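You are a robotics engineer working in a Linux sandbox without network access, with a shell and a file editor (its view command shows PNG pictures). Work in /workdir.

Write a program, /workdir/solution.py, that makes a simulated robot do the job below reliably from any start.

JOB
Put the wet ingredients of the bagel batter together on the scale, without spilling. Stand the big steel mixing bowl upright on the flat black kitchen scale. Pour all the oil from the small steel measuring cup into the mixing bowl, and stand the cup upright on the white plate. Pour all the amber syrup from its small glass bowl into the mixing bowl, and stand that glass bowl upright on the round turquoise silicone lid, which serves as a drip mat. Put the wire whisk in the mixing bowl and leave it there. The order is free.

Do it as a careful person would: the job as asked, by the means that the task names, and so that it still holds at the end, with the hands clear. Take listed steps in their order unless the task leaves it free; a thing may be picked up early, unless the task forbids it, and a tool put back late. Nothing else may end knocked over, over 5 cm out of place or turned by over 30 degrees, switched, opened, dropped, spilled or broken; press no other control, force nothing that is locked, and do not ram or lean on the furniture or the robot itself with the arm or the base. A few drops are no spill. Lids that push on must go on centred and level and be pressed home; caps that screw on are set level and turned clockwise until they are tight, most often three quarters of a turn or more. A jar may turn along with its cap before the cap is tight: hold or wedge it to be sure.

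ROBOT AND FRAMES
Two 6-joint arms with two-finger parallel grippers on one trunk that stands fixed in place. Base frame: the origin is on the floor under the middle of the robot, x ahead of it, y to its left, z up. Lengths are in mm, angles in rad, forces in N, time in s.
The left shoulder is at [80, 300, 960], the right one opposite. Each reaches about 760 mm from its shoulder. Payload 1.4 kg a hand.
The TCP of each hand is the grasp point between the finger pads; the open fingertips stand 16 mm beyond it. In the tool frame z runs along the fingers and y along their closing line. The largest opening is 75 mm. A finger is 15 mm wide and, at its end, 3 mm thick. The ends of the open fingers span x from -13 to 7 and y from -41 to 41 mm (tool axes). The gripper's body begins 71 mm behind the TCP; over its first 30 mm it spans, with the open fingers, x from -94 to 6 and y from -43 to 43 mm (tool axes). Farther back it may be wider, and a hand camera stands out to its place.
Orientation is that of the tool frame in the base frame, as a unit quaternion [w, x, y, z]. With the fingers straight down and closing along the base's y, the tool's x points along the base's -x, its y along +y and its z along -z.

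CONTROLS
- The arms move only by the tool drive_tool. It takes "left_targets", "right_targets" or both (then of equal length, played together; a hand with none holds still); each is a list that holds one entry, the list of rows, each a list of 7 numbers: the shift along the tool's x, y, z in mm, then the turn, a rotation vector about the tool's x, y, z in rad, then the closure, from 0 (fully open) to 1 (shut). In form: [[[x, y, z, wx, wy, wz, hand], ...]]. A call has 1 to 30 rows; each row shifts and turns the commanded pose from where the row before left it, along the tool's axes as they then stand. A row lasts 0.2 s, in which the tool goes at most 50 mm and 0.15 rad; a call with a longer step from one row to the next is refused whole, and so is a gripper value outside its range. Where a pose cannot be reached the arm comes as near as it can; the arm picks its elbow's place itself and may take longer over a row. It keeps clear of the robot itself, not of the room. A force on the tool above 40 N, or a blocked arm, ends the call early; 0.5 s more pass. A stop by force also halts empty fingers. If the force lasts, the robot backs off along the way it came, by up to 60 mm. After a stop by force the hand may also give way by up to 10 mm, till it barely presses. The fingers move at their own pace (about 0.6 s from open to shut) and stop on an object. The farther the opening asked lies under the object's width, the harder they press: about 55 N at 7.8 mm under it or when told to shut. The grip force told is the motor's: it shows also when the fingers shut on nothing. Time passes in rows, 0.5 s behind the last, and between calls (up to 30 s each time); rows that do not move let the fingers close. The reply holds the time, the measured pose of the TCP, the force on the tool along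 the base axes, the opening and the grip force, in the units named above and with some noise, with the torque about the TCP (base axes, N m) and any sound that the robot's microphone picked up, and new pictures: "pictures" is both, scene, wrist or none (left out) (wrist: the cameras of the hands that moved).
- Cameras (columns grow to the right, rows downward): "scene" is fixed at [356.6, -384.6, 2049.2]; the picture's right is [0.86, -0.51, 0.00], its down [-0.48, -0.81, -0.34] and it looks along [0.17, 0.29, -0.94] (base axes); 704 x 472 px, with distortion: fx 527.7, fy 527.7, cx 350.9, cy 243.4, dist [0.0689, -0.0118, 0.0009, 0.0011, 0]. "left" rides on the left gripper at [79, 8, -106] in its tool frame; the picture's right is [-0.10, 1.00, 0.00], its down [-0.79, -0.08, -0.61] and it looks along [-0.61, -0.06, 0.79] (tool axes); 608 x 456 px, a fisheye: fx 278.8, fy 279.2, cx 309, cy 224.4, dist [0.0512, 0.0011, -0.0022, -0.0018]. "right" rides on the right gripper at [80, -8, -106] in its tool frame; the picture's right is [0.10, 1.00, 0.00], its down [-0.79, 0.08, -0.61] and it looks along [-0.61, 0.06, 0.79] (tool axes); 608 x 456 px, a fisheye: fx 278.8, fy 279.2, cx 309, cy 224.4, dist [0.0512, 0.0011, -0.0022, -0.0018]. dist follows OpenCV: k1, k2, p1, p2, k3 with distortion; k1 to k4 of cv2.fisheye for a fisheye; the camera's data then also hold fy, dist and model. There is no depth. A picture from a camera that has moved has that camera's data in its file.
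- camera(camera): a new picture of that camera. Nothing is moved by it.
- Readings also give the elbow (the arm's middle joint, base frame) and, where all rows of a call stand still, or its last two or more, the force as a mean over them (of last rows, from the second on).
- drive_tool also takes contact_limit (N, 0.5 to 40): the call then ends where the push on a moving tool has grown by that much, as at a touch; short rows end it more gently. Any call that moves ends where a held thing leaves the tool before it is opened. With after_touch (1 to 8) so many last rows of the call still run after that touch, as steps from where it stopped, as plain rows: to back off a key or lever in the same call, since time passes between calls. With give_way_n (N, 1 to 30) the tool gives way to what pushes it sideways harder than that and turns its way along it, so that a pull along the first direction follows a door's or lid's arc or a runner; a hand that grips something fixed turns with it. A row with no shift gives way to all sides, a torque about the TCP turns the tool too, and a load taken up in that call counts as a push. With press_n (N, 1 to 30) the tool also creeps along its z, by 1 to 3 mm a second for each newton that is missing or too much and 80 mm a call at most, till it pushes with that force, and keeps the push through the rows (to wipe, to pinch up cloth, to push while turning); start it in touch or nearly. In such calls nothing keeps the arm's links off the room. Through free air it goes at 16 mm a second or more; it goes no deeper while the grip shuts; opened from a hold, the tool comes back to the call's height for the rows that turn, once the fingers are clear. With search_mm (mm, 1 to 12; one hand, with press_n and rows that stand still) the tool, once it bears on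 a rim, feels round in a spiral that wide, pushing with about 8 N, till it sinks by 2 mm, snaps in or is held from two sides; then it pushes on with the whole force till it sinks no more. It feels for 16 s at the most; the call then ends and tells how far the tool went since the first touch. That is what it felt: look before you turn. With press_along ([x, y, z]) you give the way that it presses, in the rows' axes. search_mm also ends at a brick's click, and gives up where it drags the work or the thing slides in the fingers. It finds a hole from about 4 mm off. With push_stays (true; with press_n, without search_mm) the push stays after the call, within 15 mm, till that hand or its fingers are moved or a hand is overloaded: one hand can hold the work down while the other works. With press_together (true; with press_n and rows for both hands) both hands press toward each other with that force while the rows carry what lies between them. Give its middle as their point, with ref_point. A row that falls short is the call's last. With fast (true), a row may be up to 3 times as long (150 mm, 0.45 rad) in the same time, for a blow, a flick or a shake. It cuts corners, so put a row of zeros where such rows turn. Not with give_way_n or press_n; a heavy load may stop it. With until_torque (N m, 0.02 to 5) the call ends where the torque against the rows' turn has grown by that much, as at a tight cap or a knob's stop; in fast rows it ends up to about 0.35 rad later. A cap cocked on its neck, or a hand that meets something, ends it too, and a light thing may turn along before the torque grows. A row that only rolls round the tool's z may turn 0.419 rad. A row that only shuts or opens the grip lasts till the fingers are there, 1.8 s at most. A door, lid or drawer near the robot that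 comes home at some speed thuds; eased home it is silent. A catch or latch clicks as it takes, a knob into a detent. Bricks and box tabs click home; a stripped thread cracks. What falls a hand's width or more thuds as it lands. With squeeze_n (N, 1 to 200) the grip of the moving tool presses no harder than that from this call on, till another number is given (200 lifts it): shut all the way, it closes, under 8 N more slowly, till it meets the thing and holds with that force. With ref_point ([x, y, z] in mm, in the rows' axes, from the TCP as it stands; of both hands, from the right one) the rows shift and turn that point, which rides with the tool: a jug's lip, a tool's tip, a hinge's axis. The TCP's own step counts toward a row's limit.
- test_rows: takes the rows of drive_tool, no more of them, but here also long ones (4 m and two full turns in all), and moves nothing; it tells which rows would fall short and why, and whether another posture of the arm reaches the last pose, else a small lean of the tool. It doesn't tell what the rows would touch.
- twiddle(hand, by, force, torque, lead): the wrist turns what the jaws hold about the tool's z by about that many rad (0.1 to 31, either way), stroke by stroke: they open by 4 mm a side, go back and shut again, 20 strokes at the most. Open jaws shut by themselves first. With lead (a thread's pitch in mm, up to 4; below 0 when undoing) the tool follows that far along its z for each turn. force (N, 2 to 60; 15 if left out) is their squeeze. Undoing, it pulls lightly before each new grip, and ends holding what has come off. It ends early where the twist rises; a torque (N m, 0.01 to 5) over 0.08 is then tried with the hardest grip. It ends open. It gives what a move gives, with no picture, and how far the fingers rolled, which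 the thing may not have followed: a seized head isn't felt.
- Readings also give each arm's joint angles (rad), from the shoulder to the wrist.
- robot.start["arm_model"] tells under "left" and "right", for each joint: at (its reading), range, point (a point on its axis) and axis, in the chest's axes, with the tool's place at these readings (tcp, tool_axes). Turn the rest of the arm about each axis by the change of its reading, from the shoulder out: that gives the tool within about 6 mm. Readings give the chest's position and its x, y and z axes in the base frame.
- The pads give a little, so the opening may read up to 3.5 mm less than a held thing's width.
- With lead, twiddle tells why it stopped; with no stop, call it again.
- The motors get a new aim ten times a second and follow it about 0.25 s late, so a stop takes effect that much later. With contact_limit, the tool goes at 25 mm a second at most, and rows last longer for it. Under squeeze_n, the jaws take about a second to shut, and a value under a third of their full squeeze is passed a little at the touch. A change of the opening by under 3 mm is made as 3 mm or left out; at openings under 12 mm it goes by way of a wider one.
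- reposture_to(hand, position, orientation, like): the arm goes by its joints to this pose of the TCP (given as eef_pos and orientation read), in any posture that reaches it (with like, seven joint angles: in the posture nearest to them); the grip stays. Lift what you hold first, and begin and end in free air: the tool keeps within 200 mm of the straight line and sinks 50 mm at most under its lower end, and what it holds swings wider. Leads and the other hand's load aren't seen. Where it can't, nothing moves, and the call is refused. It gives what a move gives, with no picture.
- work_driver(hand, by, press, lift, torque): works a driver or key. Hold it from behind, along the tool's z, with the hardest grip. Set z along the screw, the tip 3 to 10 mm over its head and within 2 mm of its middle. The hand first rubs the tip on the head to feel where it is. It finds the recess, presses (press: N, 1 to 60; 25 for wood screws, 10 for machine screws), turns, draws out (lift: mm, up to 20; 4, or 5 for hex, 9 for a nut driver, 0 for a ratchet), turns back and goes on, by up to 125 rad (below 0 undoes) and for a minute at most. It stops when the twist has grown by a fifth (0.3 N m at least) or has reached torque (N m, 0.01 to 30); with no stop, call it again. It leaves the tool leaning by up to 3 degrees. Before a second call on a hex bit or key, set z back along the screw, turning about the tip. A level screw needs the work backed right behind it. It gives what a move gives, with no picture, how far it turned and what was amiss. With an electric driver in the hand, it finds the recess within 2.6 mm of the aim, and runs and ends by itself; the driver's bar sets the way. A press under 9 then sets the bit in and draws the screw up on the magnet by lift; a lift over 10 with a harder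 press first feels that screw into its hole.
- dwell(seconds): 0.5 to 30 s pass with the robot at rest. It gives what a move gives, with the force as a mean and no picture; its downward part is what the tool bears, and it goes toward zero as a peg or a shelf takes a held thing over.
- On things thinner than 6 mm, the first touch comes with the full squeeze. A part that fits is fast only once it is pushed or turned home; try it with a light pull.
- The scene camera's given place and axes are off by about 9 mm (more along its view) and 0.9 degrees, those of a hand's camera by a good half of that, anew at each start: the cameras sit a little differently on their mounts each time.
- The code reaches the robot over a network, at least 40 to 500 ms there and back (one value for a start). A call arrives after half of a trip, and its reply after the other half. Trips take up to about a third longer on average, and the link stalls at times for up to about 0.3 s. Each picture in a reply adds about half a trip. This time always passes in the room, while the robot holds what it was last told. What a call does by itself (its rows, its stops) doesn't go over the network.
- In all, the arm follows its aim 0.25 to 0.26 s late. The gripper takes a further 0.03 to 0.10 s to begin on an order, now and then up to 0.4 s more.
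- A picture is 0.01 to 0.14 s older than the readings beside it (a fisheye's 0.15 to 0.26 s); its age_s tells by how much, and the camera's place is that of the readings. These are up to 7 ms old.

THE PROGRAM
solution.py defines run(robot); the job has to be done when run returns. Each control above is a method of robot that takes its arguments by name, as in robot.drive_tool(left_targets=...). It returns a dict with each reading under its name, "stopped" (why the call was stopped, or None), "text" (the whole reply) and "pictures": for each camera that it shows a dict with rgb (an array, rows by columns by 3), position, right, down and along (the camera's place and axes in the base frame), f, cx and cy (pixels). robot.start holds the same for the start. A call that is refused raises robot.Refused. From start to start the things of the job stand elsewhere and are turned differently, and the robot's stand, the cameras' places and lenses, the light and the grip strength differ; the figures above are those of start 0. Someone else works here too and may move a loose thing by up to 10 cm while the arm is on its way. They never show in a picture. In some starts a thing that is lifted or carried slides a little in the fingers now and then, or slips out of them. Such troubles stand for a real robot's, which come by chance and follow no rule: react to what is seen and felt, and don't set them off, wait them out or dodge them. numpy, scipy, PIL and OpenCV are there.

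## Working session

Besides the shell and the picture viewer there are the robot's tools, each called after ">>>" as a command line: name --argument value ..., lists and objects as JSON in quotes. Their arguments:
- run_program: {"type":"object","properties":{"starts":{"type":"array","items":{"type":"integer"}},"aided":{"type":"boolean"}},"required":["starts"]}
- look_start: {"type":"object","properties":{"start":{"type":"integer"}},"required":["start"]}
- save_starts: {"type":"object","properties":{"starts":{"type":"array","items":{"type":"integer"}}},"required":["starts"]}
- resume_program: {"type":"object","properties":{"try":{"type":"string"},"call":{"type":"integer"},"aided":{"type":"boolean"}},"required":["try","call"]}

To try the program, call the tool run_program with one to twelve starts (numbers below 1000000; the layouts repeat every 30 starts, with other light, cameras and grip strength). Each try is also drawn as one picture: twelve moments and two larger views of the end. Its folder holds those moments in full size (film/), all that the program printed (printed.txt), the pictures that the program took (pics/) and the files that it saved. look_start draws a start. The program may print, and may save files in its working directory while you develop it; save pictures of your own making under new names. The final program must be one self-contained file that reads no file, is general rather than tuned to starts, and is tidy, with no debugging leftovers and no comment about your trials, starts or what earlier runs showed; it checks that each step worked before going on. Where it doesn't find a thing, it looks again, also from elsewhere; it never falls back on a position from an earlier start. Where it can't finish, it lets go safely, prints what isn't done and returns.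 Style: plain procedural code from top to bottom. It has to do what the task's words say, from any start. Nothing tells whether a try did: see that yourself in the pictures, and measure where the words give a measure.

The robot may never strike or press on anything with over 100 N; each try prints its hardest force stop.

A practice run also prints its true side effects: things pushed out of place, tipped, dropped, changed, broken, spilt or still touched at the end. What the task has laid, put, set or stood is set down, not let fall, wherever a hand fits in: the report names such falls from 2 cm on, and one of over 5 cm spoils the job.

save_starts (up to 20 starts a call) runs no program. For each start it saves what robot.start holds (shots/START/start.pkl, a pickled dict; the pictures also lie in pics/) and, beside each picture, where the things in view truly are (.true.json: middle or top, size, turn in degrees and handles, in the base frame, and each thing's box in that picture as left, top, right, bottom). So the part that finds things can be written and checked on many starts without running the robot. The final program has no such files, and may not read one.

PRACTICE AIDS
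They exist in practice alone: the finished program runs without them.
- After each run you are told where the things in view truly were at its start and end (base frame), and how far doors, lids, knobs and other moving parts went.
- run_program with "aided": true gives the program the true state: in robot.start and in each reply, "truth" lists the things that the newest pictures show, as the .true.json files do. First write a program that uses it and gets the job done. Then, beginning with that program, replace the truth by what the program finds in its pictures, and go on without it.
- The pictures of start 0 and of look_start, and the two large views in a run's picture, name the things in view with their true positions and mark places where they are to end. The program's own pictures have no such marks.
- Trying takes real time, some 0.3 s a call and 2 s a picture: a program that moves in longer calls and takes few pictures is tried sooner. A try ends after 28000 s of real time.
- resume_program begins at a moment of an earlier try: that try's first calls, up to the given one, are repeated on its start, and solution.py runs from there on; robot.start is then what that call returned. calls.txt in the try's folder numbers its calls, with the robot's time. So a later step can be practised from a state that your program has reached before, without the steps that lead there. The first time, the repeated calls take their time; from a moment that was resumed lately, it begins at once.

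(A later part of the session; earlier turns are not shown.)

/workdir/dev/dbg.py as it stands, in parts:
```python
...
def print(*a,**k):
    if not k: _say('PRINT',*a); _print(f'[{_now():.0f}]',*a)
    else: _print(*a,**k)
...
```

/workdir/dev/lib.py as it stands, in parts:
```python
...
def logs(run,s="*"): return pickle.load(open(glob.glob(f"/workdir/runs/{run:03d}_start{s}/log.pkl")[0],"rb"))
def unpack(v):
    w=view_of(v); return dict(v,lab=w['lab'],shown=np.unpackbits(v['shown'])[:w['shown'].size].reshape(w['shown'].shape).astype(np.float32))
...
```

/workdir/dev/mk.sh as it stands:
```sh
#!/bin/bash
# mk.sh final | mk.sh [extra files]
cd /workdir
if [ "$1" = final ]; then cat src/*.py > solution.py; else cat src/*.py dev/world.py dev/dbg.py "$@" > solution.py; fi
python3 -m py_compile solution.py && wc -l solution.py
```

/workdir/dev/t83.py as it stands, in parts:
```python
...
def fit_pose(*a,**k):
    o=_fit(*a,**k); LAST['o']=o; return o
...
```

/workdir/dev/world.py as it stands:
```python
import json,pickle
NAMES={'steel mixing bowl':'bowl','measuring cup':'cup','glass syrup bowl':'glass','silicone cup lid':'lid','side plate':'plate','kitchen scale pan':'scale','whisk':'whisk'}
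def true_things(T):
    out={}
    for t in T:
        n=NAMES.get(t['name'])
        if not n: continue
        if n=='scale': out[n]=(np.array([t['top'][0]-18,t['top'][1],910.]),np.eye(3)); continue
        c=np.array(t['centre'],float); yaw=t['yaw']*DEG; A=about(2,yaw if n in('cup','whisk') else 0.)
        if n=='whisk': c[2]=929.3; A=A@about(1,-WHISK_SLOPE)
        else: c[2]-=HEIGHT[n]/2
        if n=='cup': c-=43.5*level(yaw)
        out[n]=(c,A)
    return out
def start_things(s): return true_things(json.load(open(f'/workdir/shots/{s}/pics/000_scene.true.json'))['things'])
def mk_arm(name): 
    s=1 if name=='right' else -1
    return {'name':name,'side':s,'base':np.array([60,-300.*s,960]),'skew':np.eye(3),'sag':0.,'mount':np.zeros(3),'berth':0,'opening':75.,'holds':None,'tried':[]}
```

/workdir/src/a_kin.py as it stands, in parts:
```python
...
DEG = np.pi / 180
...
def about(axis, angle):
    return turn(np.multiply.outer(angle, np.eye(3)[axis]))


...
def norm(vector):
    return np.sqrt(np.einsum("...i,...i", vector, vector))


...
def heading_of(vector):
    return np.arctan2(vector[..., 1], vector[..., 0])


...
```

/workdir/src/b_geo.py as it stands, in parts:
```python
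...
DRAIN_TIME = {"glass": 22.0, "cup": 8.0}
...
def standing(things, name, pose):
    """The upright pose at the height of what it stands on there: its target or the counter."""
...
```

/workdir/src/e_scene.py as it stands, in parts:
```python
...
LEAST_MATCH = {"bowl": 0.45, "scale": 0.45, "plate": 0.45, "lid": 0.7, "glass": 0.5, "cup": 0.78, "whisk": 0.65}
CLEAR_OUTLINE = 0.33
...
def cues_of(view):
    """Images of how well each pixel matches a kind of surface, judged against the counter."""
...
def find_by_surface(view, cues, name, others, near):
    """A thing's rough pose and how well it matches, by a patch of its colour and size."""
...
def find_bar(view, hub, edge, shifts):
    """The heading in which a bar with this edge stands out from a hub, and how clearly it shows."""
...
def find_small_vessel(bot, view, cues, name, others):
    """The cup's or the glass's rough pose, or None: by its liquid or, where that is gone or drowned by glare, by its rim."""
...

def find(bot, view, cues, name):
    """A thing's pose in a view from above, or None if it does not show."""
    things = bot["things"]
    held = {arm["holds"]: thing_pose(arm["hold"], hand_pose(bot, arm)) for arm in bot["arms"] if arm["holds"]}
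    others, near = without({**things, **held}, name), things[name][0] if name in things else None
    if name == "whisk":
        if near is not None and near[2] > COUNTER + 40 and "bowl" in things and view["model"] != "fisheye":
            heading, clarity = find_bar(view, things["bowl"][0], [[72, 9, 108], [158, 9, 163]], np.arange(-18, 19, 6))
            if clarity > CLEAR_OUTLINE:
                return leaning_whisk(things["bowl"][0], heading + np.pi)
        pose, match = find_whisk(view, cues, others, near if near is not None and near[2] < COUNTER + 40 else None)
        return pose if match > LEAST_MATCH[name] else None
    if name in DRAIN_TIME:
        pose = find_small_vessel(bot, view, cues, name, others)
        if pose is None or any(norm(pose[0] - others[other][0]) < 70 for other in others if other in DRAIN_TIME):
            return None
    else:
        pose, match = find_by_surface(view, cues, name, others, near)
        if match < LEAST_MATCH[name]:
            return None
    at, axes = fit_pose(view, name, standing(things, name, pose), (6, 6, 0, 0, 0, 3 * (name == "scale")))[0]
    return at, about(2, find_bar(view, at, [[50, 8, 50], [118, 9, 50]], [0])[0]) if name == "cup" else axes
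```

```bash
cd /workdir && python3 - <<'EOF'
p='src/e_scene.py'; s=open(p).read()
old=s[s.index('    if name in DRAIN_TIME:\n        pose = find_small_vessel'):]
new='''    if name not in DRAIN_TIME:
        return find_large_thing(view, cues, things, name, others)
    pose = find_small_vessel(bot, view, cues, name, others)
    if pose is None or any(norm(pose[0] - others[other][0]) < 70 for other in others if other in DRAIN_TIME):
        return None
    at, axes = fit_standing(view, things, name, pose)[0]
    return at, about(2, find_bar(view, at, [[50, 8, 50], [118, 9, 50]], [0])[0]) if name == "cup" else axes
'''
s=s.replace(old,new)
s=s.replace('''def find(bot, view, cues, name):''','''def fit_standing(view, things, name, guess):
    return fit_pose(view, name, standing(things, name, guess), (6, 6, 0, 0, 0, 3 * (name == "scale")))


def find_large_thing(view, cues, things, name, others):
    """The pose of the mixing bowl or of a target, or None. Half hidden, it may fit better where it was seen last."""
    last = things.get(name)
    pose, match = find_by_surface(view, cues, name, others, last and last[0])
    if match < LEAST_MATCH[name]:
        return None
    pose, clarity = fit_standing(view, things, name, pose)
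    if last:
        unmoved, clarity_there = fit_standing(view, things, name, last)
        if clarity_there > max(clarity, CLEAR_OUTLINE):
            return unmoved
    return pose


def find(bot, view, cues, name):''')
open(p,'w').write(s)
EOF
diff old/v20/e_scene.py src/e_scene.py; cat > dev/t84.py <<'EOF'
exec(open('/workdir/dev/lib.py').read())
e=logs(51)[-1]; v=unpack(e['view']); cues=cues_of(v)
things={'scale':(np.array([610.8,-153.6,910]),np.eye(3))}; others={'bowl':(np.array([488.,-491,975]),np.eye(3))}
p=find_large_thing(v,cues,things,'scale',others); print(p[0],heading_of(p[1][:,0])/DEG)
EOF
python3 dev/t84.py; dev/mk.sh; cat dev/show.sh
```

```text
164a165,182
> def fit_standing(view, things, name, guess):
>     return fit_pose(view, name, standing(things, name, guess), (6, 6, 0, 0, 0, 3 * (name == "scale")))
> 
> 
> def find_large_thing(view, cues, things, name, others):
>     """The pose of the mixing bowl or of a target, or None. Half hidden, it may fit better where it was seen last."""
>     last = things.get(name)
>     pose, match = find_by_surface(view, cues, name, others, last and last[0])
>     if match < LEAST_MATCH[name]:
>         return None
>     pose, clarity = fit_standing(view, things, name, pose)
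>     if last:
>         unmoved, clarity_there = fit_standing(view, things, name, last)
>         if clarity_there > max(clarity, CLEAR_OUTLINE):
>             return unmoved
>     return pose
> 
> 
177,185c195,200
<     if name in DRAIN_TIME:
<         pose = find_small_vessel(bot, view, cues, name, others)
<         if pose is None or any(norm(pose[0] - others[other][0]) < 70 for other in others if other in DRAIN_TIME):
<             return None
<     else:
<         pose, match = find_by_surface(view, cues, name, others, near)
<         if match < LEAST_MATCH[name]:
<             return None
<     at, axes = fit_pose(view, name, standing(things, name, pose), (6, 6, 0, 0, 0, 3 * (name == "scale")))[0]
---
>     if name not in DRAIN_TIME:
>         return find_large_thing(view, cues, things, name, others)
>     pose = find_small_vessel(bot, view, cues, name, others)
>     if pose is None or any(norm(pose[0] - others[other][0]) < 70 for other in others if other in DRAIN_TIME):
>         return None
>     at, axes = fit_standing(view, things, name, pose)[0]
[ 611. -153.  910.] 0.6574932137885832
1535 solution.py
#!/bin/bash
# show.sh RUN START [from] [to]
grep -a "^\[" /workdir/runs/$(printf %03d $1)_start$2/dbg.txt | cut -c1-185 | awk -v a=${3:-0} -v b=${4:-9999} '/^\[/{t=substr($0,2,index($0,"]")-2)+0} t>=a&&t<=b' | awk '/CHECK/{c=1;next} /find/{if(c||/NONE/)print; c=0; next} / rim /{next} {print}' | grep -v "PARK\|mount" | sed "s/'foot_top_z'//; s/err before/eb/"
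```

```bash
cd /workdir && cat src/f_plan.py; cat dev/dbg.py
```

```text
# ---------------------------------------------------------------- planning grips, rests and pours

WALL = {"bowl": (123.0, 21 * DEG, 26), "cup": (36.5, 2 * DEG, 13), "glass": (39.5, 7 * DEG, 13)}  # radius, flare, depth
OPENING = {"bowl": 62.0, "cup": 46.0, "glass": 48.0, "whisk": 56.0}
BEARABLE_LEAN = {"bowl": 2 * DEG, "cup": 5 * DEG, "glass": 8 * DEG}
POUR_TILTS = {"cup": (33, 54, 76, 97, 118, 18), "glass": (42, 61, 80, 99, 118, 18)}  # degrees; nothing flows before the first
POUR_RADIUS = 90.0
RISES = (0, 35, 75)


def pinch(name, thing, side, x):
    """Tool poses that pinch a vessel's wall, the holds that come of it, and how awkward they are.

    The fingers run along the wall, one way or the other by `side`. x holds the heading from the
    pinch to the vessel's middle, the fingers' dip, and their lean, twist and shift against the wall.
    """
    radius, flare, depth = WALL[name]
    heading, dip, lean, twist, shift = np.moveaxis(x[..., :5], -1, 0)
    inward, cos, sin = level(heading), np.cos(dip)[..., None], np.sin(dip)[..., None]
    down, along = inward * np.sin(flare) - UP * np.cos(flare), side * np.cross(inward, UP)
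    ahead, under = cos * along + sin * down, cos * down - sin * along
    axes = np.stack([under, np.cross(ahead, under), ahead], -1)
    pivot = thing[0] + UP * HEIGHT[name] - radius * inward + depth / 3 * down
    lever = depth * (2 / 3 * down + 0.45 * along * cos / np.maximum(sin, 0.3)) - 16 * ahead
    swing = about(2, twist) @ turn(side * along * lean[..., None])
    pose = pivot + apply(swing, lever + 30 * shift[..., None] * axes[..., 1]), swing @ axes
    awkward = (lean**2 + twist**2) / BEARABLE_LEAN[name]**2 + (dip / DEG - 33)**2 / 36 + 36 * shift**2
    return pose, hold_of((pivot + lever, axes), thing), awkward


def handle_grip(name, thing, side, x):
    """As pinch, for the whisk's handle; x holds the fingers' slant along it and their roll about it."""
    slant, roll = x[..., 0], x[..., 1]
    axes = thing[1] @ about(0, roll) @ about(1, slant) @ np.diag([-side, side, -1.0])
    pose = thing[0] + thing[1] @ WHISK_GRIP - 6 * axes[..., 2], axes
    return pose, hold_of(pose, thing), (slant / DEG / 12)**2 + (roll / DEG / 5)**2


def grip_of(name, thing, side, x):
    return (handle_grip if name == "whisk" else pinch)(name, thing, side, x)


def sinking_cost(arm, things, name, pose, front=None):
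    """What speaks against tool poses that are reached from above; the light mixing bowl gets a wide berth."""
    q, cost = strain(arm, pose, things, front, 24, RISES)
    if name == "bowl":
        return cost
    balls = arm_balls(arm, np.stack([raised(arm, q, rise) for rise in RISES]))
    return cost + 4 * short_of(gap(*balls, {"bowl": things["bowl"]}, False).min(0), 26 if name == "whisk" else 16)


def grip_cost(arm, things, name, pose):
    """What speaks against these tool poses for a grip; the fingers need play on their way down."""
    fingers, radii = placed(finger_balls(OPENING[name]), *pose)
    room = gap(fingers, radii, without(things, name), counter=name != "whisk")
    cost = sinking_cost(arm, things, name, pose) + 4 * short_of(room, 5) + 0.5 * short_of(room, 15)
    if name == "whisk":
        return cost
    play = gap(fingers + np.arange(0, 36, 7)[:, None, None, None] * UP, radii, {name: things[name]}, False).min(0)
    return cost + 4 * short_of(play, 7) + 0.7 * short_of(play, 12)


def rest_of(name, things, y):
    """Poses of a thing in its place and their awkwardness; y holds its heading, then its shift and tilt, or the whisk's roll."""
    if name == "whisk":
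        return leaning_whisk(things["bowl"][0], y[..., 0], y[..., 1]), (y[..., 1] / DEG / 25)**2
    shift, tilt = (np.concatenate([part, 0 * part[..., :1]], -1) for part in (60 * y[..., 1:3], 0.3 * y[..., 3:5]))
    rest = seat_of(things, name) + shift, turn(tilt) @ about(2, y[..., 0])
    return rest, (norm(shift) / 4)**2 + (norm(tilt) / DEG / 2)**2


def drawn_back(pose):
    """Tool poses with the fingers drawn off the whisk; lifted straight up, they might scoop its handle."""
    return pose[0] - 65 * pose[1][..., 2], pose[1]


def rest_cost(arm, things, name, hold, y):
    rest, awkward = rest_of(name, things, y)
    poses = [holding_pose(hold, *rest)]
    poses += [drawn_back(poses[0])] * (name == "whisk")
    cost = sum(sinking_cost(arm, without(things, name), name, pose, finger_balls(OPENING[name])) for pose in poses)
    room = gap(*placed(shell_balls(name), *rest), without(things, name, TARGET[name]), False)
    return cost + awkward + 4 * short_of(room, 6) + 0.3 * short_of(room, 30)


def plan_grip(things, name, arm, side, guess=None):
    """The parameters and the cost of the best grip from which the thing can also be put in its place."""
    def cost(x):
        pose, hold, awkward = grip_of(name, things[name], side, x)
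        stray = 0 if guess is None else 60 * ((x - guess)[:, :5]**2).sum(-1)
        return awkward + stray + grip_cost(arm, things, name, pose) + rest_cost(arm, things, name, hold, x[:, 5:])

    if guess is not None:
        return search(cost, guess, np.full(10, 0.06))
    facing = heading_of(things[name][0] - arm["base"]) + side * np.pi / 2
    first, second = ([0], [0]) if name == "whisk" else (facing + np.array([-0.8, -0.4, 0, 0.4]) * side, [0.55])
    starts = grid(first, second, [0], [0], [0], np.arange(0, 6.2, 0.3), [0], [0], [0], [0]).T
    return search(cost, starts, np.full(10, 0.2), 18, 300)


def choose_grip(arms, things, name):
    """Cost, arm, side and parameters of the best grip.

    A vessel has to pour from it, best of all inward. A grip that has failed gives way to others.
    """
    options = [(250, None, None, None)]
    for arm, side in itertools.product(arms, (1, -1)):
        if max(norm(things[place][0] - arm["base"]) for place in (name, TARGET[name])) < 900:
            x, cost = plan_grip(things, name, arm, side)
            cost += 3 * arm["tried"].count((name, side))**2
            if name in POUR_TILTS and cost < options[0][0]:
                off = plan_pour(without(things, name), dict(arm, holds=name, hold=grip_of(name, things[name], side, x)[1]))[1]
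                cost += 5 * (side != arm["side"]) + short_of(45, off) + 50 * short_of(POUR_RADIUS - 5, off)
            options.append((cost + norm(things[name][0] - arm["base"]) / 100, arm, side, x))
    return min(options, key=lambda option: option[0])


def plan_rest(things, arm, guess=None):
    """Parameters and joint angles that put the held thing in its place."""
    name, hold = arm["holds"], arm["hold"]
    starts = grid(np.arange(0, 6.2, 0.15), [0], [0], [0], [0]).T if guess is None else guess
    y = search(lambda y: rest_cost(arm, things, name, hold, y) + (0 if guess is None else 60 * ((y - guess)**2).sum(-1)),
               starts, np.full(5, 0.15 if guess is None else 0.05))[0]
    return y, solve_arm(arm, *holding_pose(hold, *rest_of(name, things, y)[0]))[0]


def plan_aloft(things, arm, pose, height):
    """Joint angles that hold a thing upright so high above a pose, or nearer by if that is too far."""
    def lifted(y):
        goal = pose[0] + height * UP + y[..., 1:] * [100, 100, height], about(2, y[..., 0]) @ pose[1]
        q, cost = strain(arm, holding_pose(arm["hold"], *goal), things, finger_balls(12))
        return q, cost + 4 * short_of(gap(*placed(shell_balls(arm["holds"]), *goal), things, False), min(height, 15))

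    y = search(lambda y: lifted(y)[1] + 15 * (y**2).sum(-1) + 100 * short_of(y[:, 3], 0), np.zeros(4), np.full(4, 0.4))[0]
    return lifted(y)[0]


def plan_look(things, arm, name, spot, distance, steepness, near):
    """Joint angles near the given ones from which the hand's camera has a free view of a thing at a spot."""
    front, banking = front_balls(arm), tool_pose(arm, near)[1][2, 1]
    aside = -0.25 * np.sign(arm["hold"][0][1]) if arm["holds"] else 0
    shares, in_the_way = np.linspace(0.1, 0.8, 12), without(things, name, "scale", "whisk")

    def cost(q):
        position, axes = tool_pose(arm, q)
        eye = position + axes @ [80, 0, -106]
        sight = spot - eye
        x, y, z = apply(inverse(axes), unit(sight)).T
        aim = (np.arctan2(-x, z) / DEG - 19)**2 / 9 + ((y - aside) / 0.15)**2 + ((axes[:, 2, 1] - banking) / 0.08)**2
        slant = short_of(np.arcsin(-unit(sight)[:, 2]) / DEG, steepness)**2 / 4
        blocked = short_of(gap(eye[:, None] + shares[:, None] * sight[:, None], 12 + 40 * shares, in_the_way, False), 0)
        return (4 * strain(arm, (position, axes), things, front, 40)[1] + aim + slant + 2 * blocked
                + ((norm(sight) - distance) / 20)**2 + (norm((q - near) * LEVERS) / 80)**2)

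    return search(cost, near, np.full(6, 0.3), 16, 240)[0]


def plan_pour(things, arm):
    """Joint angles that tip the held vessel ever farther, and how far its lip strays from the mixing bowl's middle."""
    name, hold, bowl, front = arm["holds"], arm["hold"], things["bowl"][0], front_balls(arm)
    away = heading_of(hold[1].T @ hold[0])

    def tipped(tilt, plan):
        """A plan holds the lip's place on the rim, the heading of the pour and the lip's position."""
        axes = about(2, plan[..., 1]) @ about(1, tilt * DEG) @ about(2, -plan[..., 0])
        lip = RADIUS[name] * level(plan[..., 0]) + HEIGHT[name] * UP
        pose = holding_pose(hold, plan[..., 2:] - apply(axes, lip), axes)
        q, cost = strain(arm, pose, things, front, 30)
        return q, cost + 0.3 * short_of(placed(front, *pose)[0][..., 2].min(-1), bowl[2] + HEIGHT["bowl"] + 22)

    def cost(plan):
        off = norm((plan[:, 2:] + 12 * level(plan[:, 1]) - bowl) * FLAT)
        change = (((plan - before) / [0.1, 0.1, 12, 12, 12])**2).sum(-1)
        return (4 * tipped(tilt, plan)[1] + 40 * short_of(1.0, np.abs(plan[:, 0] - away))
                + (off / (12 if tilt > 30 else 40))**2 + 0.15 * plan[:, 4] + (1 if plans else 0.1) * change)

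    plans = {}
    for tilt in POUR_TILTS[name]:
        facing = heading_of(bowl - arm["base"]) + away - heading_of(hold[1][2])
        before = plans[min(plans, key=lambda other: abs(other - tilt))] if plans else np.r_[away, facing, bowl + 180 * UP]
        plans[tilt] = search(cost, before, [0.3, 0.3, 30, 30, 20], 16, 240)[0]
    stops = np.array([tipped(tilt, plans[tilt])[0] for tilt in sorted(plans)])
    off = max(norm((plan[2:] - bowl) * FLAT) for tilt, plan in plans.items() if tilt > 30)
    return stops, off if room_around(arm, stops, things, front).min() > 4 else np.inf


# ======== debug layer
np.set_printoptions(precision=1,suppress=True,linewidth=200)
LOG=[]; BOT=[None]; TRUTH={}
def _now(): return BOT[0]['readings']['time'] if BOT[0] else 0
_OUT=[None]
def _say(*a):
    if _OUT[0] is None: _OUT[0]=open('dbg.txt','w')
    print(f'[{_now():5.1f}]',*a,file=_OUT[0],flush=True)
def _moved(raw):
    held=[a['holds'] for a in BOT[0]['arms']] if BOT[0] else []
    for n,p in true_things(raw).items():
        o=TRUTH.get('T',{}).get(n)
        if o is not None and n not in held and norm(p[0]-o[0])>4: _say('  ** TRUE MOVE',n,(p[0]-o[0]).round(),'to',p[0].round(),_tiltof(raw,n))
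def _tiltof(raw,name):
    for t in raw:
        if NAMES.get(t['name'])==name: return {k:v for k,v in t.items() if k not in('name','box','size','handles','centre','top')}
class _Robot:
    def __init__(s,r): s.r=r; s.start=r.start; s.Refused=r.Refused; s.n=0
    def __getattr__(s,n):
        def f(**k):
            o=getattr(s.r,n)(**k); s.n+=1
            if o.get('truth') and o.get('pictures'):
                _moved(o['truth']); TRUTH['raw']=o['truth']; TRUTH['T']=dict(TRUTH.get('T',{}),**true_things(o['truth']))
            if o.get('stopped'): _say('STOPPED',n,o['stopped'])
            return o
        return f
def _wrap(name,before=None,after=None):
    f=globals()[name]
    def g(*a,**k):
        b=before(*a,**k) if before else None
        o=f(*a,**k)
        if after: after(o,b,*a,**k)
        return o
    globals()[name]=g
def _err(name,pose):
    T=TRUTH.get('T',{})
    return (pose[0]-T[name][0]).round() if name in T else ''
def _tilt(name):
    for t in TRUTH.get('raw',[]):
        if NAMES.get(t['name'])==name: return {k:v for k,v in t.items() if k not in('name','box','size','handles','centre','top')}
LAST={}
def _pack(v): return dict({k:x for k,x in v.items() if k!='lab'},shown=np.packbits(v['shown']>0))
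def _fit(o,b,view,name,guess,spread,pivot=None,samples=0):
    LAST['score']=o[1]
    if view['model']=='fisheye':
        LOG.append({'kind':'fit','t':_now(),'view':_pack(view),'name':name,'guess':guess,'spread':spread,'pivot':pivot,'pose':o[0],'score':o[1],'truth':TRUTH.get('T')})
_wrap('fit_pose',after=_fit)
def _sv(o,b,bot):
    LOG.append({'kind':'scene','t':_now(),'view':_pack(o),'things':dict(bot['things']),'arms':[dict(a) for a in bot['arms']],'readings':{k:v for k,v in bot['readings'].items() if k not in('pictures',)},'truth':TRUTH.get('T')})
_wrap('scene_view',after=_sv)
_wrap('find_by_surface',after=lambda o,b,*a:LAST.update(match=o[1]))
_wrap('find_by_rim',after=lambda o,b,*a:_say('    rim',round(o[1],2)))
_wrap('find_whisk',after=lambda o,b,*a:LAST.update(match=o[1]))
def _find(o,b,bot,view,cues,name):
    old=bot['things'].get(name)
    _say('  find',view['model'][:4],name,f"match {LAST['match']:.2f}",'NONE' if o is None else f"edge {LAST.get('score',0):.2f} at {o[0].round()} err {_err(name,o)} moved {'' if old is None else (o[0]-old[0]).round()}")
_wrap('find',after=_find)
def _sight(o,b,bot,arm,name,*a):
    _say('  sight',name,f"{LAST['score']:.2f} shift",(bot['things'][name][0]-b).round(),'skew',turn_of(arm['skew'])/DEG,f"sag {arm['sag']:.1f}",'err',_err(name,bot['things'][name]))
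_wrap('sight',before=lambda bot,arm,name,*a:bot['things'][name][0],after=_sight)
def _fh(o,b,view,guess,*a):
    T=TRUTH.get('T',{}).get('whisk'); g=lambda p:p[0]+p[1]@WHISK_GRIP
    _say('  handle',f"{o[1]:.2f} shift",((g(o[0])-g(guess))@guess[1])[:2].round(),'err',((g(o[0])-g(T))@T[1])[:2].round() if T else '')
    LOG.append({'kind':'handle','t':_now(),'view':_pack(view),'name':'whisk','guess':guess,'pose':o[0],'score':o[1],'truth':TRUTH.get('T')})
_wrap('fit_handle',after=_fh)
_wrap('find_bar',after=lambda o,b,v,hub,edge,sh:len(sh)>1 and _say('    leaning',round(o[1],2)))
def _mh(o,b,bot,arm):
    if arm['holds']=='whisk': return
    p=thing_pose(arm['hold'],hand_pose(bot,arm)); p0=thing_pose(b,hand_pose(bot,arm))
    _say('  hold',arm['holds'],f"{LAST['score']:.2f} w {grip_width(bot,arm)} d {grip_depth(arm):.0f} change",(arm['hold'][0]-b[0]).round(),(turn_of(arm['hold'][1]@b[1].T)/DEG).round(),'err before',_err(arm['holds'],p0),'after',_err(arm['holds'],p),f"tilt {tilt_of(p0[1])/DEG:.0f}->{tilt_of(p[1])/DEG:.0f}",_tilt(arm['holds']))
_wrap('measure_hold',before=lambda bot,arm:arm['hold'],after=_mh)
_wrap('choose_grip',after=lambda o,b,arms,things,name:_say('GRIP',name,round(o[0],1),*([o[1]['name'],o[2],(o[3][:4]/DEG).round()] if o[1] else [])))
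_wrap('make_way',after=lambda o,b,bot:'spot' in bot['things'] and _say('SPOT',bot['things']['spot'][0]))
_wrap('new_bot',after=lambda o,b,r:BOT.__setitem__(0,o))
_wrap('calibrate_mount',after=lambda o,b,bot,arm:_say('mount',arm['name'],arm['mount']))
def _settle(o,b,bot,arm,goal,*a):
    p,w=hand_pose(bot,arm),tool_pose(arm,goal)
    _say('  settle',bot['robot'].n-b,'calls, off',(p[0]-w[0]),f"{norm(turn_of(p[1].T@w[1]))/DEG:.1f} deg")
_wrap('settle',before=lambda bot,*a:bot['robot'].n,after=_settle)
_wrap('lower',before=lambda bot,*a:bot['robot'].n,after=lambda o,b,bot,arm,h,*a:_say('  lower',bot['robot'].n-b,f"calls, left {hand_pose(bot,arm)[0][2]-h:.1f} lag {hand_pose(bot,arm)[0][2]-tool_pose(arm,arm['aim'])[0][2]:.1f}"))
def _anchor(bot,arm,q):
    if q is not PARKED: _say('  ANCHOR aim',(arm['aim']/DEG).round(),'read',(q/DEG).round(),bot['readings']['text'][:900])
_wrap('anchor',before=_anchor)
_wrap('check_place',before=lambda bot,name:_say('  CHECK',name))
_wrap('let_go',before=lambda bot,arm:_say('  width',grip_width(bot,arm)))
for _n in ('take','pour','put','let_go','park','look_from_hands'):
    _wrap(_n,before=(lambda n:lambda bot,*a:_say(n.upper(),*[x if isinstance(x,str) else x['name'] for x in a],'call',bot['robot'].n))(_n))
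_print=print
def print(*a,**k):
    if not k: _say('PRINT',*a); _print(f'[{_now():.0f}]',*a)
    else: _print(*a,**k)
_run=run
def run(robot):
    try: _run(_Robot(robot))
    finally: pickle.dump(LOG,open('log.pkl','wb'))
_wrap('plan_pour',after=lambda o,b,things,arm:arm is not None and any(arm is a for a in BOT[0]['arms']) and _say('  pour plan off',round(o[1])))
```

>>> run_program --starts '[64805,9117,7106,231]' --aided true

```text
start 64805: the program ran to its end; ended at 598 s after 201 calls; force stops 0; side effects: none; picture: runs/052_start64805/film.png
truly, at the start (base frame, mm): steel mixing bowl middle [486.0, -289.0, 972.0], turned 10.0 degrees; kitchen scale pan top [628.0, 40.0, 928.0], turned -90.0 degrees; measuring cup middle [732.0, 260.0, 936.0], turned 0.0 degrees; side plate middle [485.0, 362.0, 920.0], turned 150.0 degrees; glass syrup bowl middle [802.0, -104.0, 935.0], turned -173.0 degrees; silicone cup lid middle [722.0, -278.0, 920.0], turned 98.0 degrees; whisk middle [425.0, 27.0, 937.0], turned -79.0 degrees; kitchen scale tare button middle [524.0, -15.0, 929.0], slid to -0.0 (shut 0.0, open 2.0); kitchen scale middle [610.0, 40.0, 919.0], turned -90.0 degrees; baking unit top drawer middle [609.0, 350.0, 723.0], slid to 0.0 (shut 0.0, open 380.0)
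truly, at the end (base frame, mm): steel mixing bowl middle [632.0, 46.0, 990.0], turned -48.0 degrees; kitchen scale pan top [628.0, 40.0, 928.0], turned -90.0 degrees; measuring cup middle [525.0, 350.0, 942.0], turned -14.0 degrees; side plate middle [485.0, 362.0, 920.0], turned 150.0 degrees; glass syrup bowl middle [724.0, -279.0, 955.0], turned -170.0 degrees; silicone cup lid middle [723.0, -278.0, 920.0], turned 98.0 degrees; whisk middle [597.0, 4.0, 1024.0], turned 44.0 degrees
truly, parts that move: kitchen scale tare button slides from 0 (shut) to 2 (open) mm: -0 at the start, -0 to -0 on the way, -0 at the end; baking unit top drawer slides from 0 (shut) to 380 (open) mm: 0 at the start, 0 to 0 on the way, 0 at the end
[84] Setback: the right arm: stopped in row 11 (right hand): the held thing left the tool; the commanded pose is now the measured one
[598] All four steps are done.

start 9117: the program ran to its end; ended at 532 s after 199 calls; force stops 0; side effects: none; picture: runs/052_start9117/film.png
truly, at the start (base frame, mm): steel mixing bowl middle [510.0, -320.0, 972.0], turned -90.0 degrees; kitchen scale pan top [628.0, -60.0, 928.0], turned -90.0 degrees; measuring cup middle [732.0, 160.0, 936.0], turned 0.0 degrees; side plate middle [488.0, 249.0, 920.0], turned 62.0 degrees; glass syrup bowl middle [714.0, -223.0, 935.0], turned 128.0 degrees; silicone cup lid middle [728.0, -414.0, 920.0], turned -80.0 degrees; whisk middle [440.0, -50.0, 937.0], turned 90.0 degrees; baking unit top drawer middle [609.0, 250.0, 723.0], slid to 0.0 (shut 0.0, open 380.0)
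truly, at the end (base frame, mm): steel mixing bowl middle [635.0, -67.0, 990.0], turned -41.0 degrees; kitchen scale pan top [628.0, -60.0, 928.0], turned -90.0 degrees; measuring cup middle [527.0, 228.0, 942.0], turned -26.0 degrees; side plate middle [488.0, 249.0, 920.0], turned 62.0 degrees; glass syrup bowl middle [720.0, -417.0, 955.0], turned 83.0 degrees; silicone cup lid middle [728.0, -414.0, 920.0], turned -80.0 degrees; whisk middle [624.0, -123.0, 1024.0], turned 89.0 degrees
truly, parts that move: baking unit top drawer slides from 0 (shut) to 380 (open) mm: 0 at the start, 0 to 0 on the way, 0 at the end; kitchen scale tare button slides from 0 (shut) to 2 (open) mm: -0 at the start, -0 to -0 on the way, -0 at the end; bowl cupboard drawer slides from 0 (shut) to 380 (open) mm: 0 at the start, 0 to 0 on the way, 0 at the end
[531] All four steps are done.

start 7106: the program ran to its end; ended at 455 s after 179 calls; force stops 0; side effects: none; picture: runs/052_start7106/film.png
truly, at the start (base frame, mm): steel mixing bowl middle [492.0, -509.0, 972.0], turned -174.0 degrees; kitchen scale pan top [628.0, -160.0, 928.0], turned -90.0 degrees; measuring cup middle [732.0, 60.0, 936.0], turned 0.0 degrees; side plate middle [504.0, 192.0, 920.0], turned -166.0 degrees; glass syrup bowl middle [786.0, -263.0, 935.0], turned 16.0 degrees; silicone cup lid middle [719.0, -502.0, 920.0], turned -96.0 degrees; whisk middle [440.0, -150.0, 937.0], turned 90.0 degrees; baking unit top drawer middle [609.0, 150.0, 723.0], slid to 0.0 (shut 0.0, open 380.0); bowl cupboard drawer middle [609.0, -475.0, 734.0], slid to 0.0 (shut 0.0, open 380.0)
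truly, at the end (base frame, mm): steel mixing bowl middle [633.0, -160.0, 990.0], turned -122.0 degrees; kitchen scale pan top [628.0, -160.0, 928.0], turned -90.0 degrees; measuring cup middle [519.0, 171.0, 942.0], turned -36.0 degrees; side plate middle [504.0, 192.0, 920.0], turned -166.0 degrees; glass syrup bowl middle [717.0, -506.0, 955.0], turned -17.0 degrees; silicone cup lid middle [722.0, -503.0, 920.0], turned -96.0 degrees; whisk middle [627.0, -215.0, 1024.0], turned 90.0 degrees
truly, parts that move: baking unit top drawer slides from 0 (shut) to 380 (open) mm: 0 at the start, 0 to 0 on the way, 0 at the end; bowl cupboard drawer slides from 0 (shut) to 380 (open) mm: 0 at the start, 0 to 0 on the way, 0 at the end; kitchen scale tare button slides from 0 (shut) to 2 (open) mm: -0 at the start, -0 to -0 on the way, -0 at the end
[455] All four steps are done.

start 231: the program ran to its end; ended at 496 s after 177 calls; force stops 0; side effects: none; picture: runs/052_start231/film.png
truly, at the start (base frame, mm): steel mixing bowl middle [510.0, -220.0, 972.0], turned -90.0 degrees; kitchen scale pan top [628.0, 40.0, 928.0], turned -90.0 degrees; measuring cup middle [732.0, 260.0, 936.0], turned 0.0 degrees; side plate middle [494.0, 351.0, 920.0], turned -18.0 degrees; glass syrup bowl middle [740.0, -109.0, 935.0], turned 12.0 degrees; silicone cup lid middle [726.0, -246.0, 920.0], turned 0.0 degrees; whisk middle [440.0, 50.0, 937.0], turned 90.0 degrees; baking unit top drawer middle [609.0, 350.0, 723.0], slid to 0.0 (shut 0.0, open 380.0); bowl cupboard drawer middle [609.0, -275.0, 734.0], slid to 0.0 (shut 0.0, open 380.0); kitchen scale tare button middle [524.0, -15.0, 929.0], slid to -0.0 (shut 0.0, open 2.0); kitchen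 scale middle [610.0, 40.0, 919.0], turned -90.0 degrees
truly, at the end (base frame, mm): steel mixing bowl middle [628.0, 41.0, 990.0], turned -85.0 degrees; measuring cup middle [530.0, 347.0, 942.0], turned -12.0 degrees; side plate middle [494.0, 351.0, 920.0], turned -18.0 degrees; glass syrup bowl middle [722.0, -246.0, 955.0], turned 9.0 degrees; silicone cup lid middle [727.0, -246.0, 920.0], turned -1.0 degrees; whisk middle [578.0, 64.0, 1024.0], turned -18.0 degrees
truly, parts that move: baking unit top drawer slides from 0 (shut) to 380 (open) mm: 0 at the start, 0 to 0 on the way, 0 at the end; bowl cupboard drawer slides from 0 (shut) to 380 (open) mm: 0 at the start, 0 to 0 on the way, 0 at the end; kitchen scale tare button slides from 0 (shut) to 2 (open) mm: -0 at the start, -0 to -0 on the way, -0 at the end
[496] All four steps are done.
```

```bash
cd /workdir; dev/show.sh 52 64805 20 170; echo; grep -a "TRUE MOVE\|PRINT\|STOPPED" runs/052_*/dbg.txt | cut -c1-220
```

```text
[ 56.9]   find radi bowl match 0.79 edge 0.72 at [ 474. -304.  910.] err [-12. -15.   0.] moved [0. 0. 0.]
[ 58.6]   sight bowl 0.54 shift [14. 18.  0.] skew [ 0.5 -1.4  1.4] sag 6.0 err [1. 4. 0.]
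[ 70.1]   settle 1 calls, off [-0.3  0.8 -2.2] 0.4 deg
[ 70.1]   find radi bowl match 0.82 edge 0.72 at [ 487. -285.  910.] err [1. 4. 0.] moved [ 0. -0.  0.]
[ 72.4]   settle 1 calls, off [ 0.7  0.5 -0.1] 0.2 deg
[ 77.7]   lower 4 calls, left 0.7 lag 4.1
[ 79.8] STOPPED drive_tool stopped in row 11 (right hand): the held thing left the tool; the commanded pose is now the measured one
[ 83.2]   ANCHOR aim [ 29.  10.  78.  41. 130.   5.] read [ 29.  10.  79.  40. 129.   6.] time: 83.2
[ 84.1] PRINT Setback: the right arm: stopped in row 11 (right hand): the held thing left the tool; the commanded pose is now the measured one
[ 84.1] LET_GO right call 27
[ 84.1]   width 0.0
[ 93.0]   ** TRUE MOVE bowl [ 9. 54.  0.] to [ 495. -235.  910.] {'yaw': 3.0, 'tilt': 0, : [910.0, 1035.0]}
[ 93.0] GRIP glass 56.9 right 1 [62. 30. 40. 15.]
[ 93.0] GRIP glass 48.4 right 1 [59. 32. 39.  7.]
[ 93.0] TAKE bowl call 33
[ 93.0] GRIP bowl 4.5 right 1 [87. 33. -0. -0.]
[133.4]   find radi bowl match 0.84 edge 0.68 at [ 497. -231.  910.] err [2. 4. 0.] moved [0. 0. 0.]
[134.9]   sight bowl 0.58 shift [-2.  0.  0.] skew [0.3 1.3 1.1] sag 2.1 err [-0.  4.  0.]
[146.3]   settle 1 calls, off [ 0.9 -0.6 -1.2] 0.1 deg
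[146.3]   find radi bowl match 0.82 edge 0.69 at [ 495. -230.  910.] err [-0.  5.  0.] moved [-0.  1.  0.]
[148.8]   settle 1 calls, off [0.3 0.2 0.6] 0.2 deg
[154.1]   lower 4 calls, left -2.8 lag 1.2
[160.2]   hold bowl 0.67 w 6.4 d 26 change [-3. 15.  5.] [-2. -2.  2.] eb [ 3. -6.  3.] after [ 4. 10.  7.] tilt 5->4 {'yaw': 2.0, 'tilt': 5, : [968.0, 1124.0]}
[160.2] PUT right call 49

runs/052_start231/dbg.txt:[115.5]   ** TRUE MOVE bowl [ 15.   1. -43.] to [628.  41. 928.] {'yaw': -85.0, 'tilt': 0, 'foot_top_z': [928.0, 1053.0]}
runs/052_start231/dbg.txt:[278.9]   ** TRUE MOVE glass [ 10.   1. -27.] to [ 722. -246.  930.] {'yaw': 9.0, 'tilt': 0, 'foot_top_z': [930.0, 980.0]}
runs/052_start231/dbg.txt:[407.9]   ** TRUE MOVE cup [  1.   7. -50.] to [487. 356. 916.] {'yaw': -12.0, 'tilt': 0, 'foot_top_z': [916.0, 968.0]}
runs/052_start231/dbg.txt:[496.3]   ** TRUE MOVE whisk [19.  7.  0.] to [578.  64. 929.] {'yaw': -18.0, 'tilt': 63, 'foot_top_z': [907.0, 1142.0]}
runs/052_start231/dbg.txt:[496.3] PRINT All four steps are done.
runs/052_start64805/dbg.txt:[ 79.8] STOPPED drive_tool stopped in row 11 (right hand): the held thing left the tool; the commanded pose is now the measured one
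runs/052_start64805/dbg.txt:[ 84.1] PRINT Setback: the right arm: stopped in row 11 (right hand): the held thing left the tool; the commanded pose is now the measured one
runs/052_start64805/dbg.txt:[ 93.0]   ** TRUE MOVE bowl [ 9. 54.  0.] to [ 495. -235.  910.] {'yaw': 3.0, 'tilt': 0, 'foot_top_z': [910.0, 1035.0]}
runs/052_start64805/dbg.txt:[193.9]   ** TRUE MOVE bowl [ 14.  17. -46.] to [632.  46. 928.] {'yaw': -48.0, 'tilt': 0, 'foot_top_z': [928.0, 1053.0]}
runs/052_start64805/dbg.txt:[370.8]   ** TRUE MOVE glass [ 19.   0. -26.] to [ 724. -279.  930.] {'yaw': -170.0, 'tilt': 0, 'foot_top_z': [930.0, 980.0]}
runs/052_start64805/dbg.txt:[502.8]   ** TRUE MOVE cup [  5.  -4. -54.] to [483. 361. 916.] {'yaw': -14.0, 'tilt': 0, 'foot_top_z': [916.0, 968.0]}
runs/052_start64805/dbg.txt:[598.0]   ** TRUE MOVE whisk [12. -2.  0.] to [597.   4. 929.] {'yaw': 44.0, 'tilt': 51, 'foot_top_z': [906.0, 1142.0]}
runs/052_start64805/dbg.txt:[598.0] PRINT All four steps are done.
runs/052_start7106/dbg.txt:[ 92.3]   ** TRUE MOVE bowl [ 14.  -2. -40.] to [ 633. -159.  928.] {'yaw': -122.0, 'tilt': 0, 'foot_top_z': [928.0, 1053.0]}
runs/052_start7106/dbg.txt:[247.8]   ** TRUE MOVE glass [  8.  -5. -31.] to [ 717. -506.  930.] {'yaw': -17.0, 'tilt': 0, 'foot_top_z': [930.0, 980.0]}
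runs/052_start7106/dbg.txt:[381.3]   ** TRUE MOVE cup [ -9.   1. -34.] to [484. 197. 916.] {'yaw': -36.0, 'tilt': 0, 'foot_top_z': [916.0, 968.0]}
runs/052_start7106/dbg.txt:[454.6]   ** TRUE MOVE whisk [11.  3.  0.] to [ 627. -215.  929.] {'yaw': 90.0, 'tilt': 55, 'foot_top_z': [906.0, 1141.0]}
runs/052_start7106/dbg.txt:[454.6] PRINT All four steps are done.
runs/052_start9117/dbg.txt:[156.1]   ** TRUE MOVE bowl [ 14.  -1. -56.] to [635. -67. 928.] {'yaw': -41.0, 'tilt': 0, 'foot_top_z': [928.0, 1053.0]}
runs/052_start9117/dbg.txt:[315.9]   ** TRUE MOVE glass [  6.  -2. -27.] to [ 720. -417.  930.] {'yaw': 83.0, 'tilt': 0, 'foot_top_z': [930.0, 980.0]}
runs/052_start9117/dbg.txt:[454.5]   ** TRUE MOVE cup [ -4.   4. -46.] to [488. 247. 916.] {'yaw': -26.0, 'tilt': 0, 'foot_top_z': [916.0, 968.0]}
runs/052_start9117/dbg.txt:[531.3]   ** TRUE MOVE whisk [15.  5.  0.] to [ 624. -123.  929.] {'yaw': 89.0, 'tilt': 55, 'foot_top_z': [906.0, 1142.0]}
runs/052_start9117/dbg.txt:[531.3] PRINT All four steps are done.
```

```bash
cd /workdir && dev/mk.sh final && cp solution.py old/final_v21.py && mkdir -p old/v21 && cp src/*.py old/v21/ && (python3 -m pyflakes solution.py 2>/dev/null || true) && awk 'length>150' solution.py | wc -l && md5sum solution.py
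```

```text
1419 solution.py
0
1e1f24e272a9ffb219088bda0dba588c  solution.py
```

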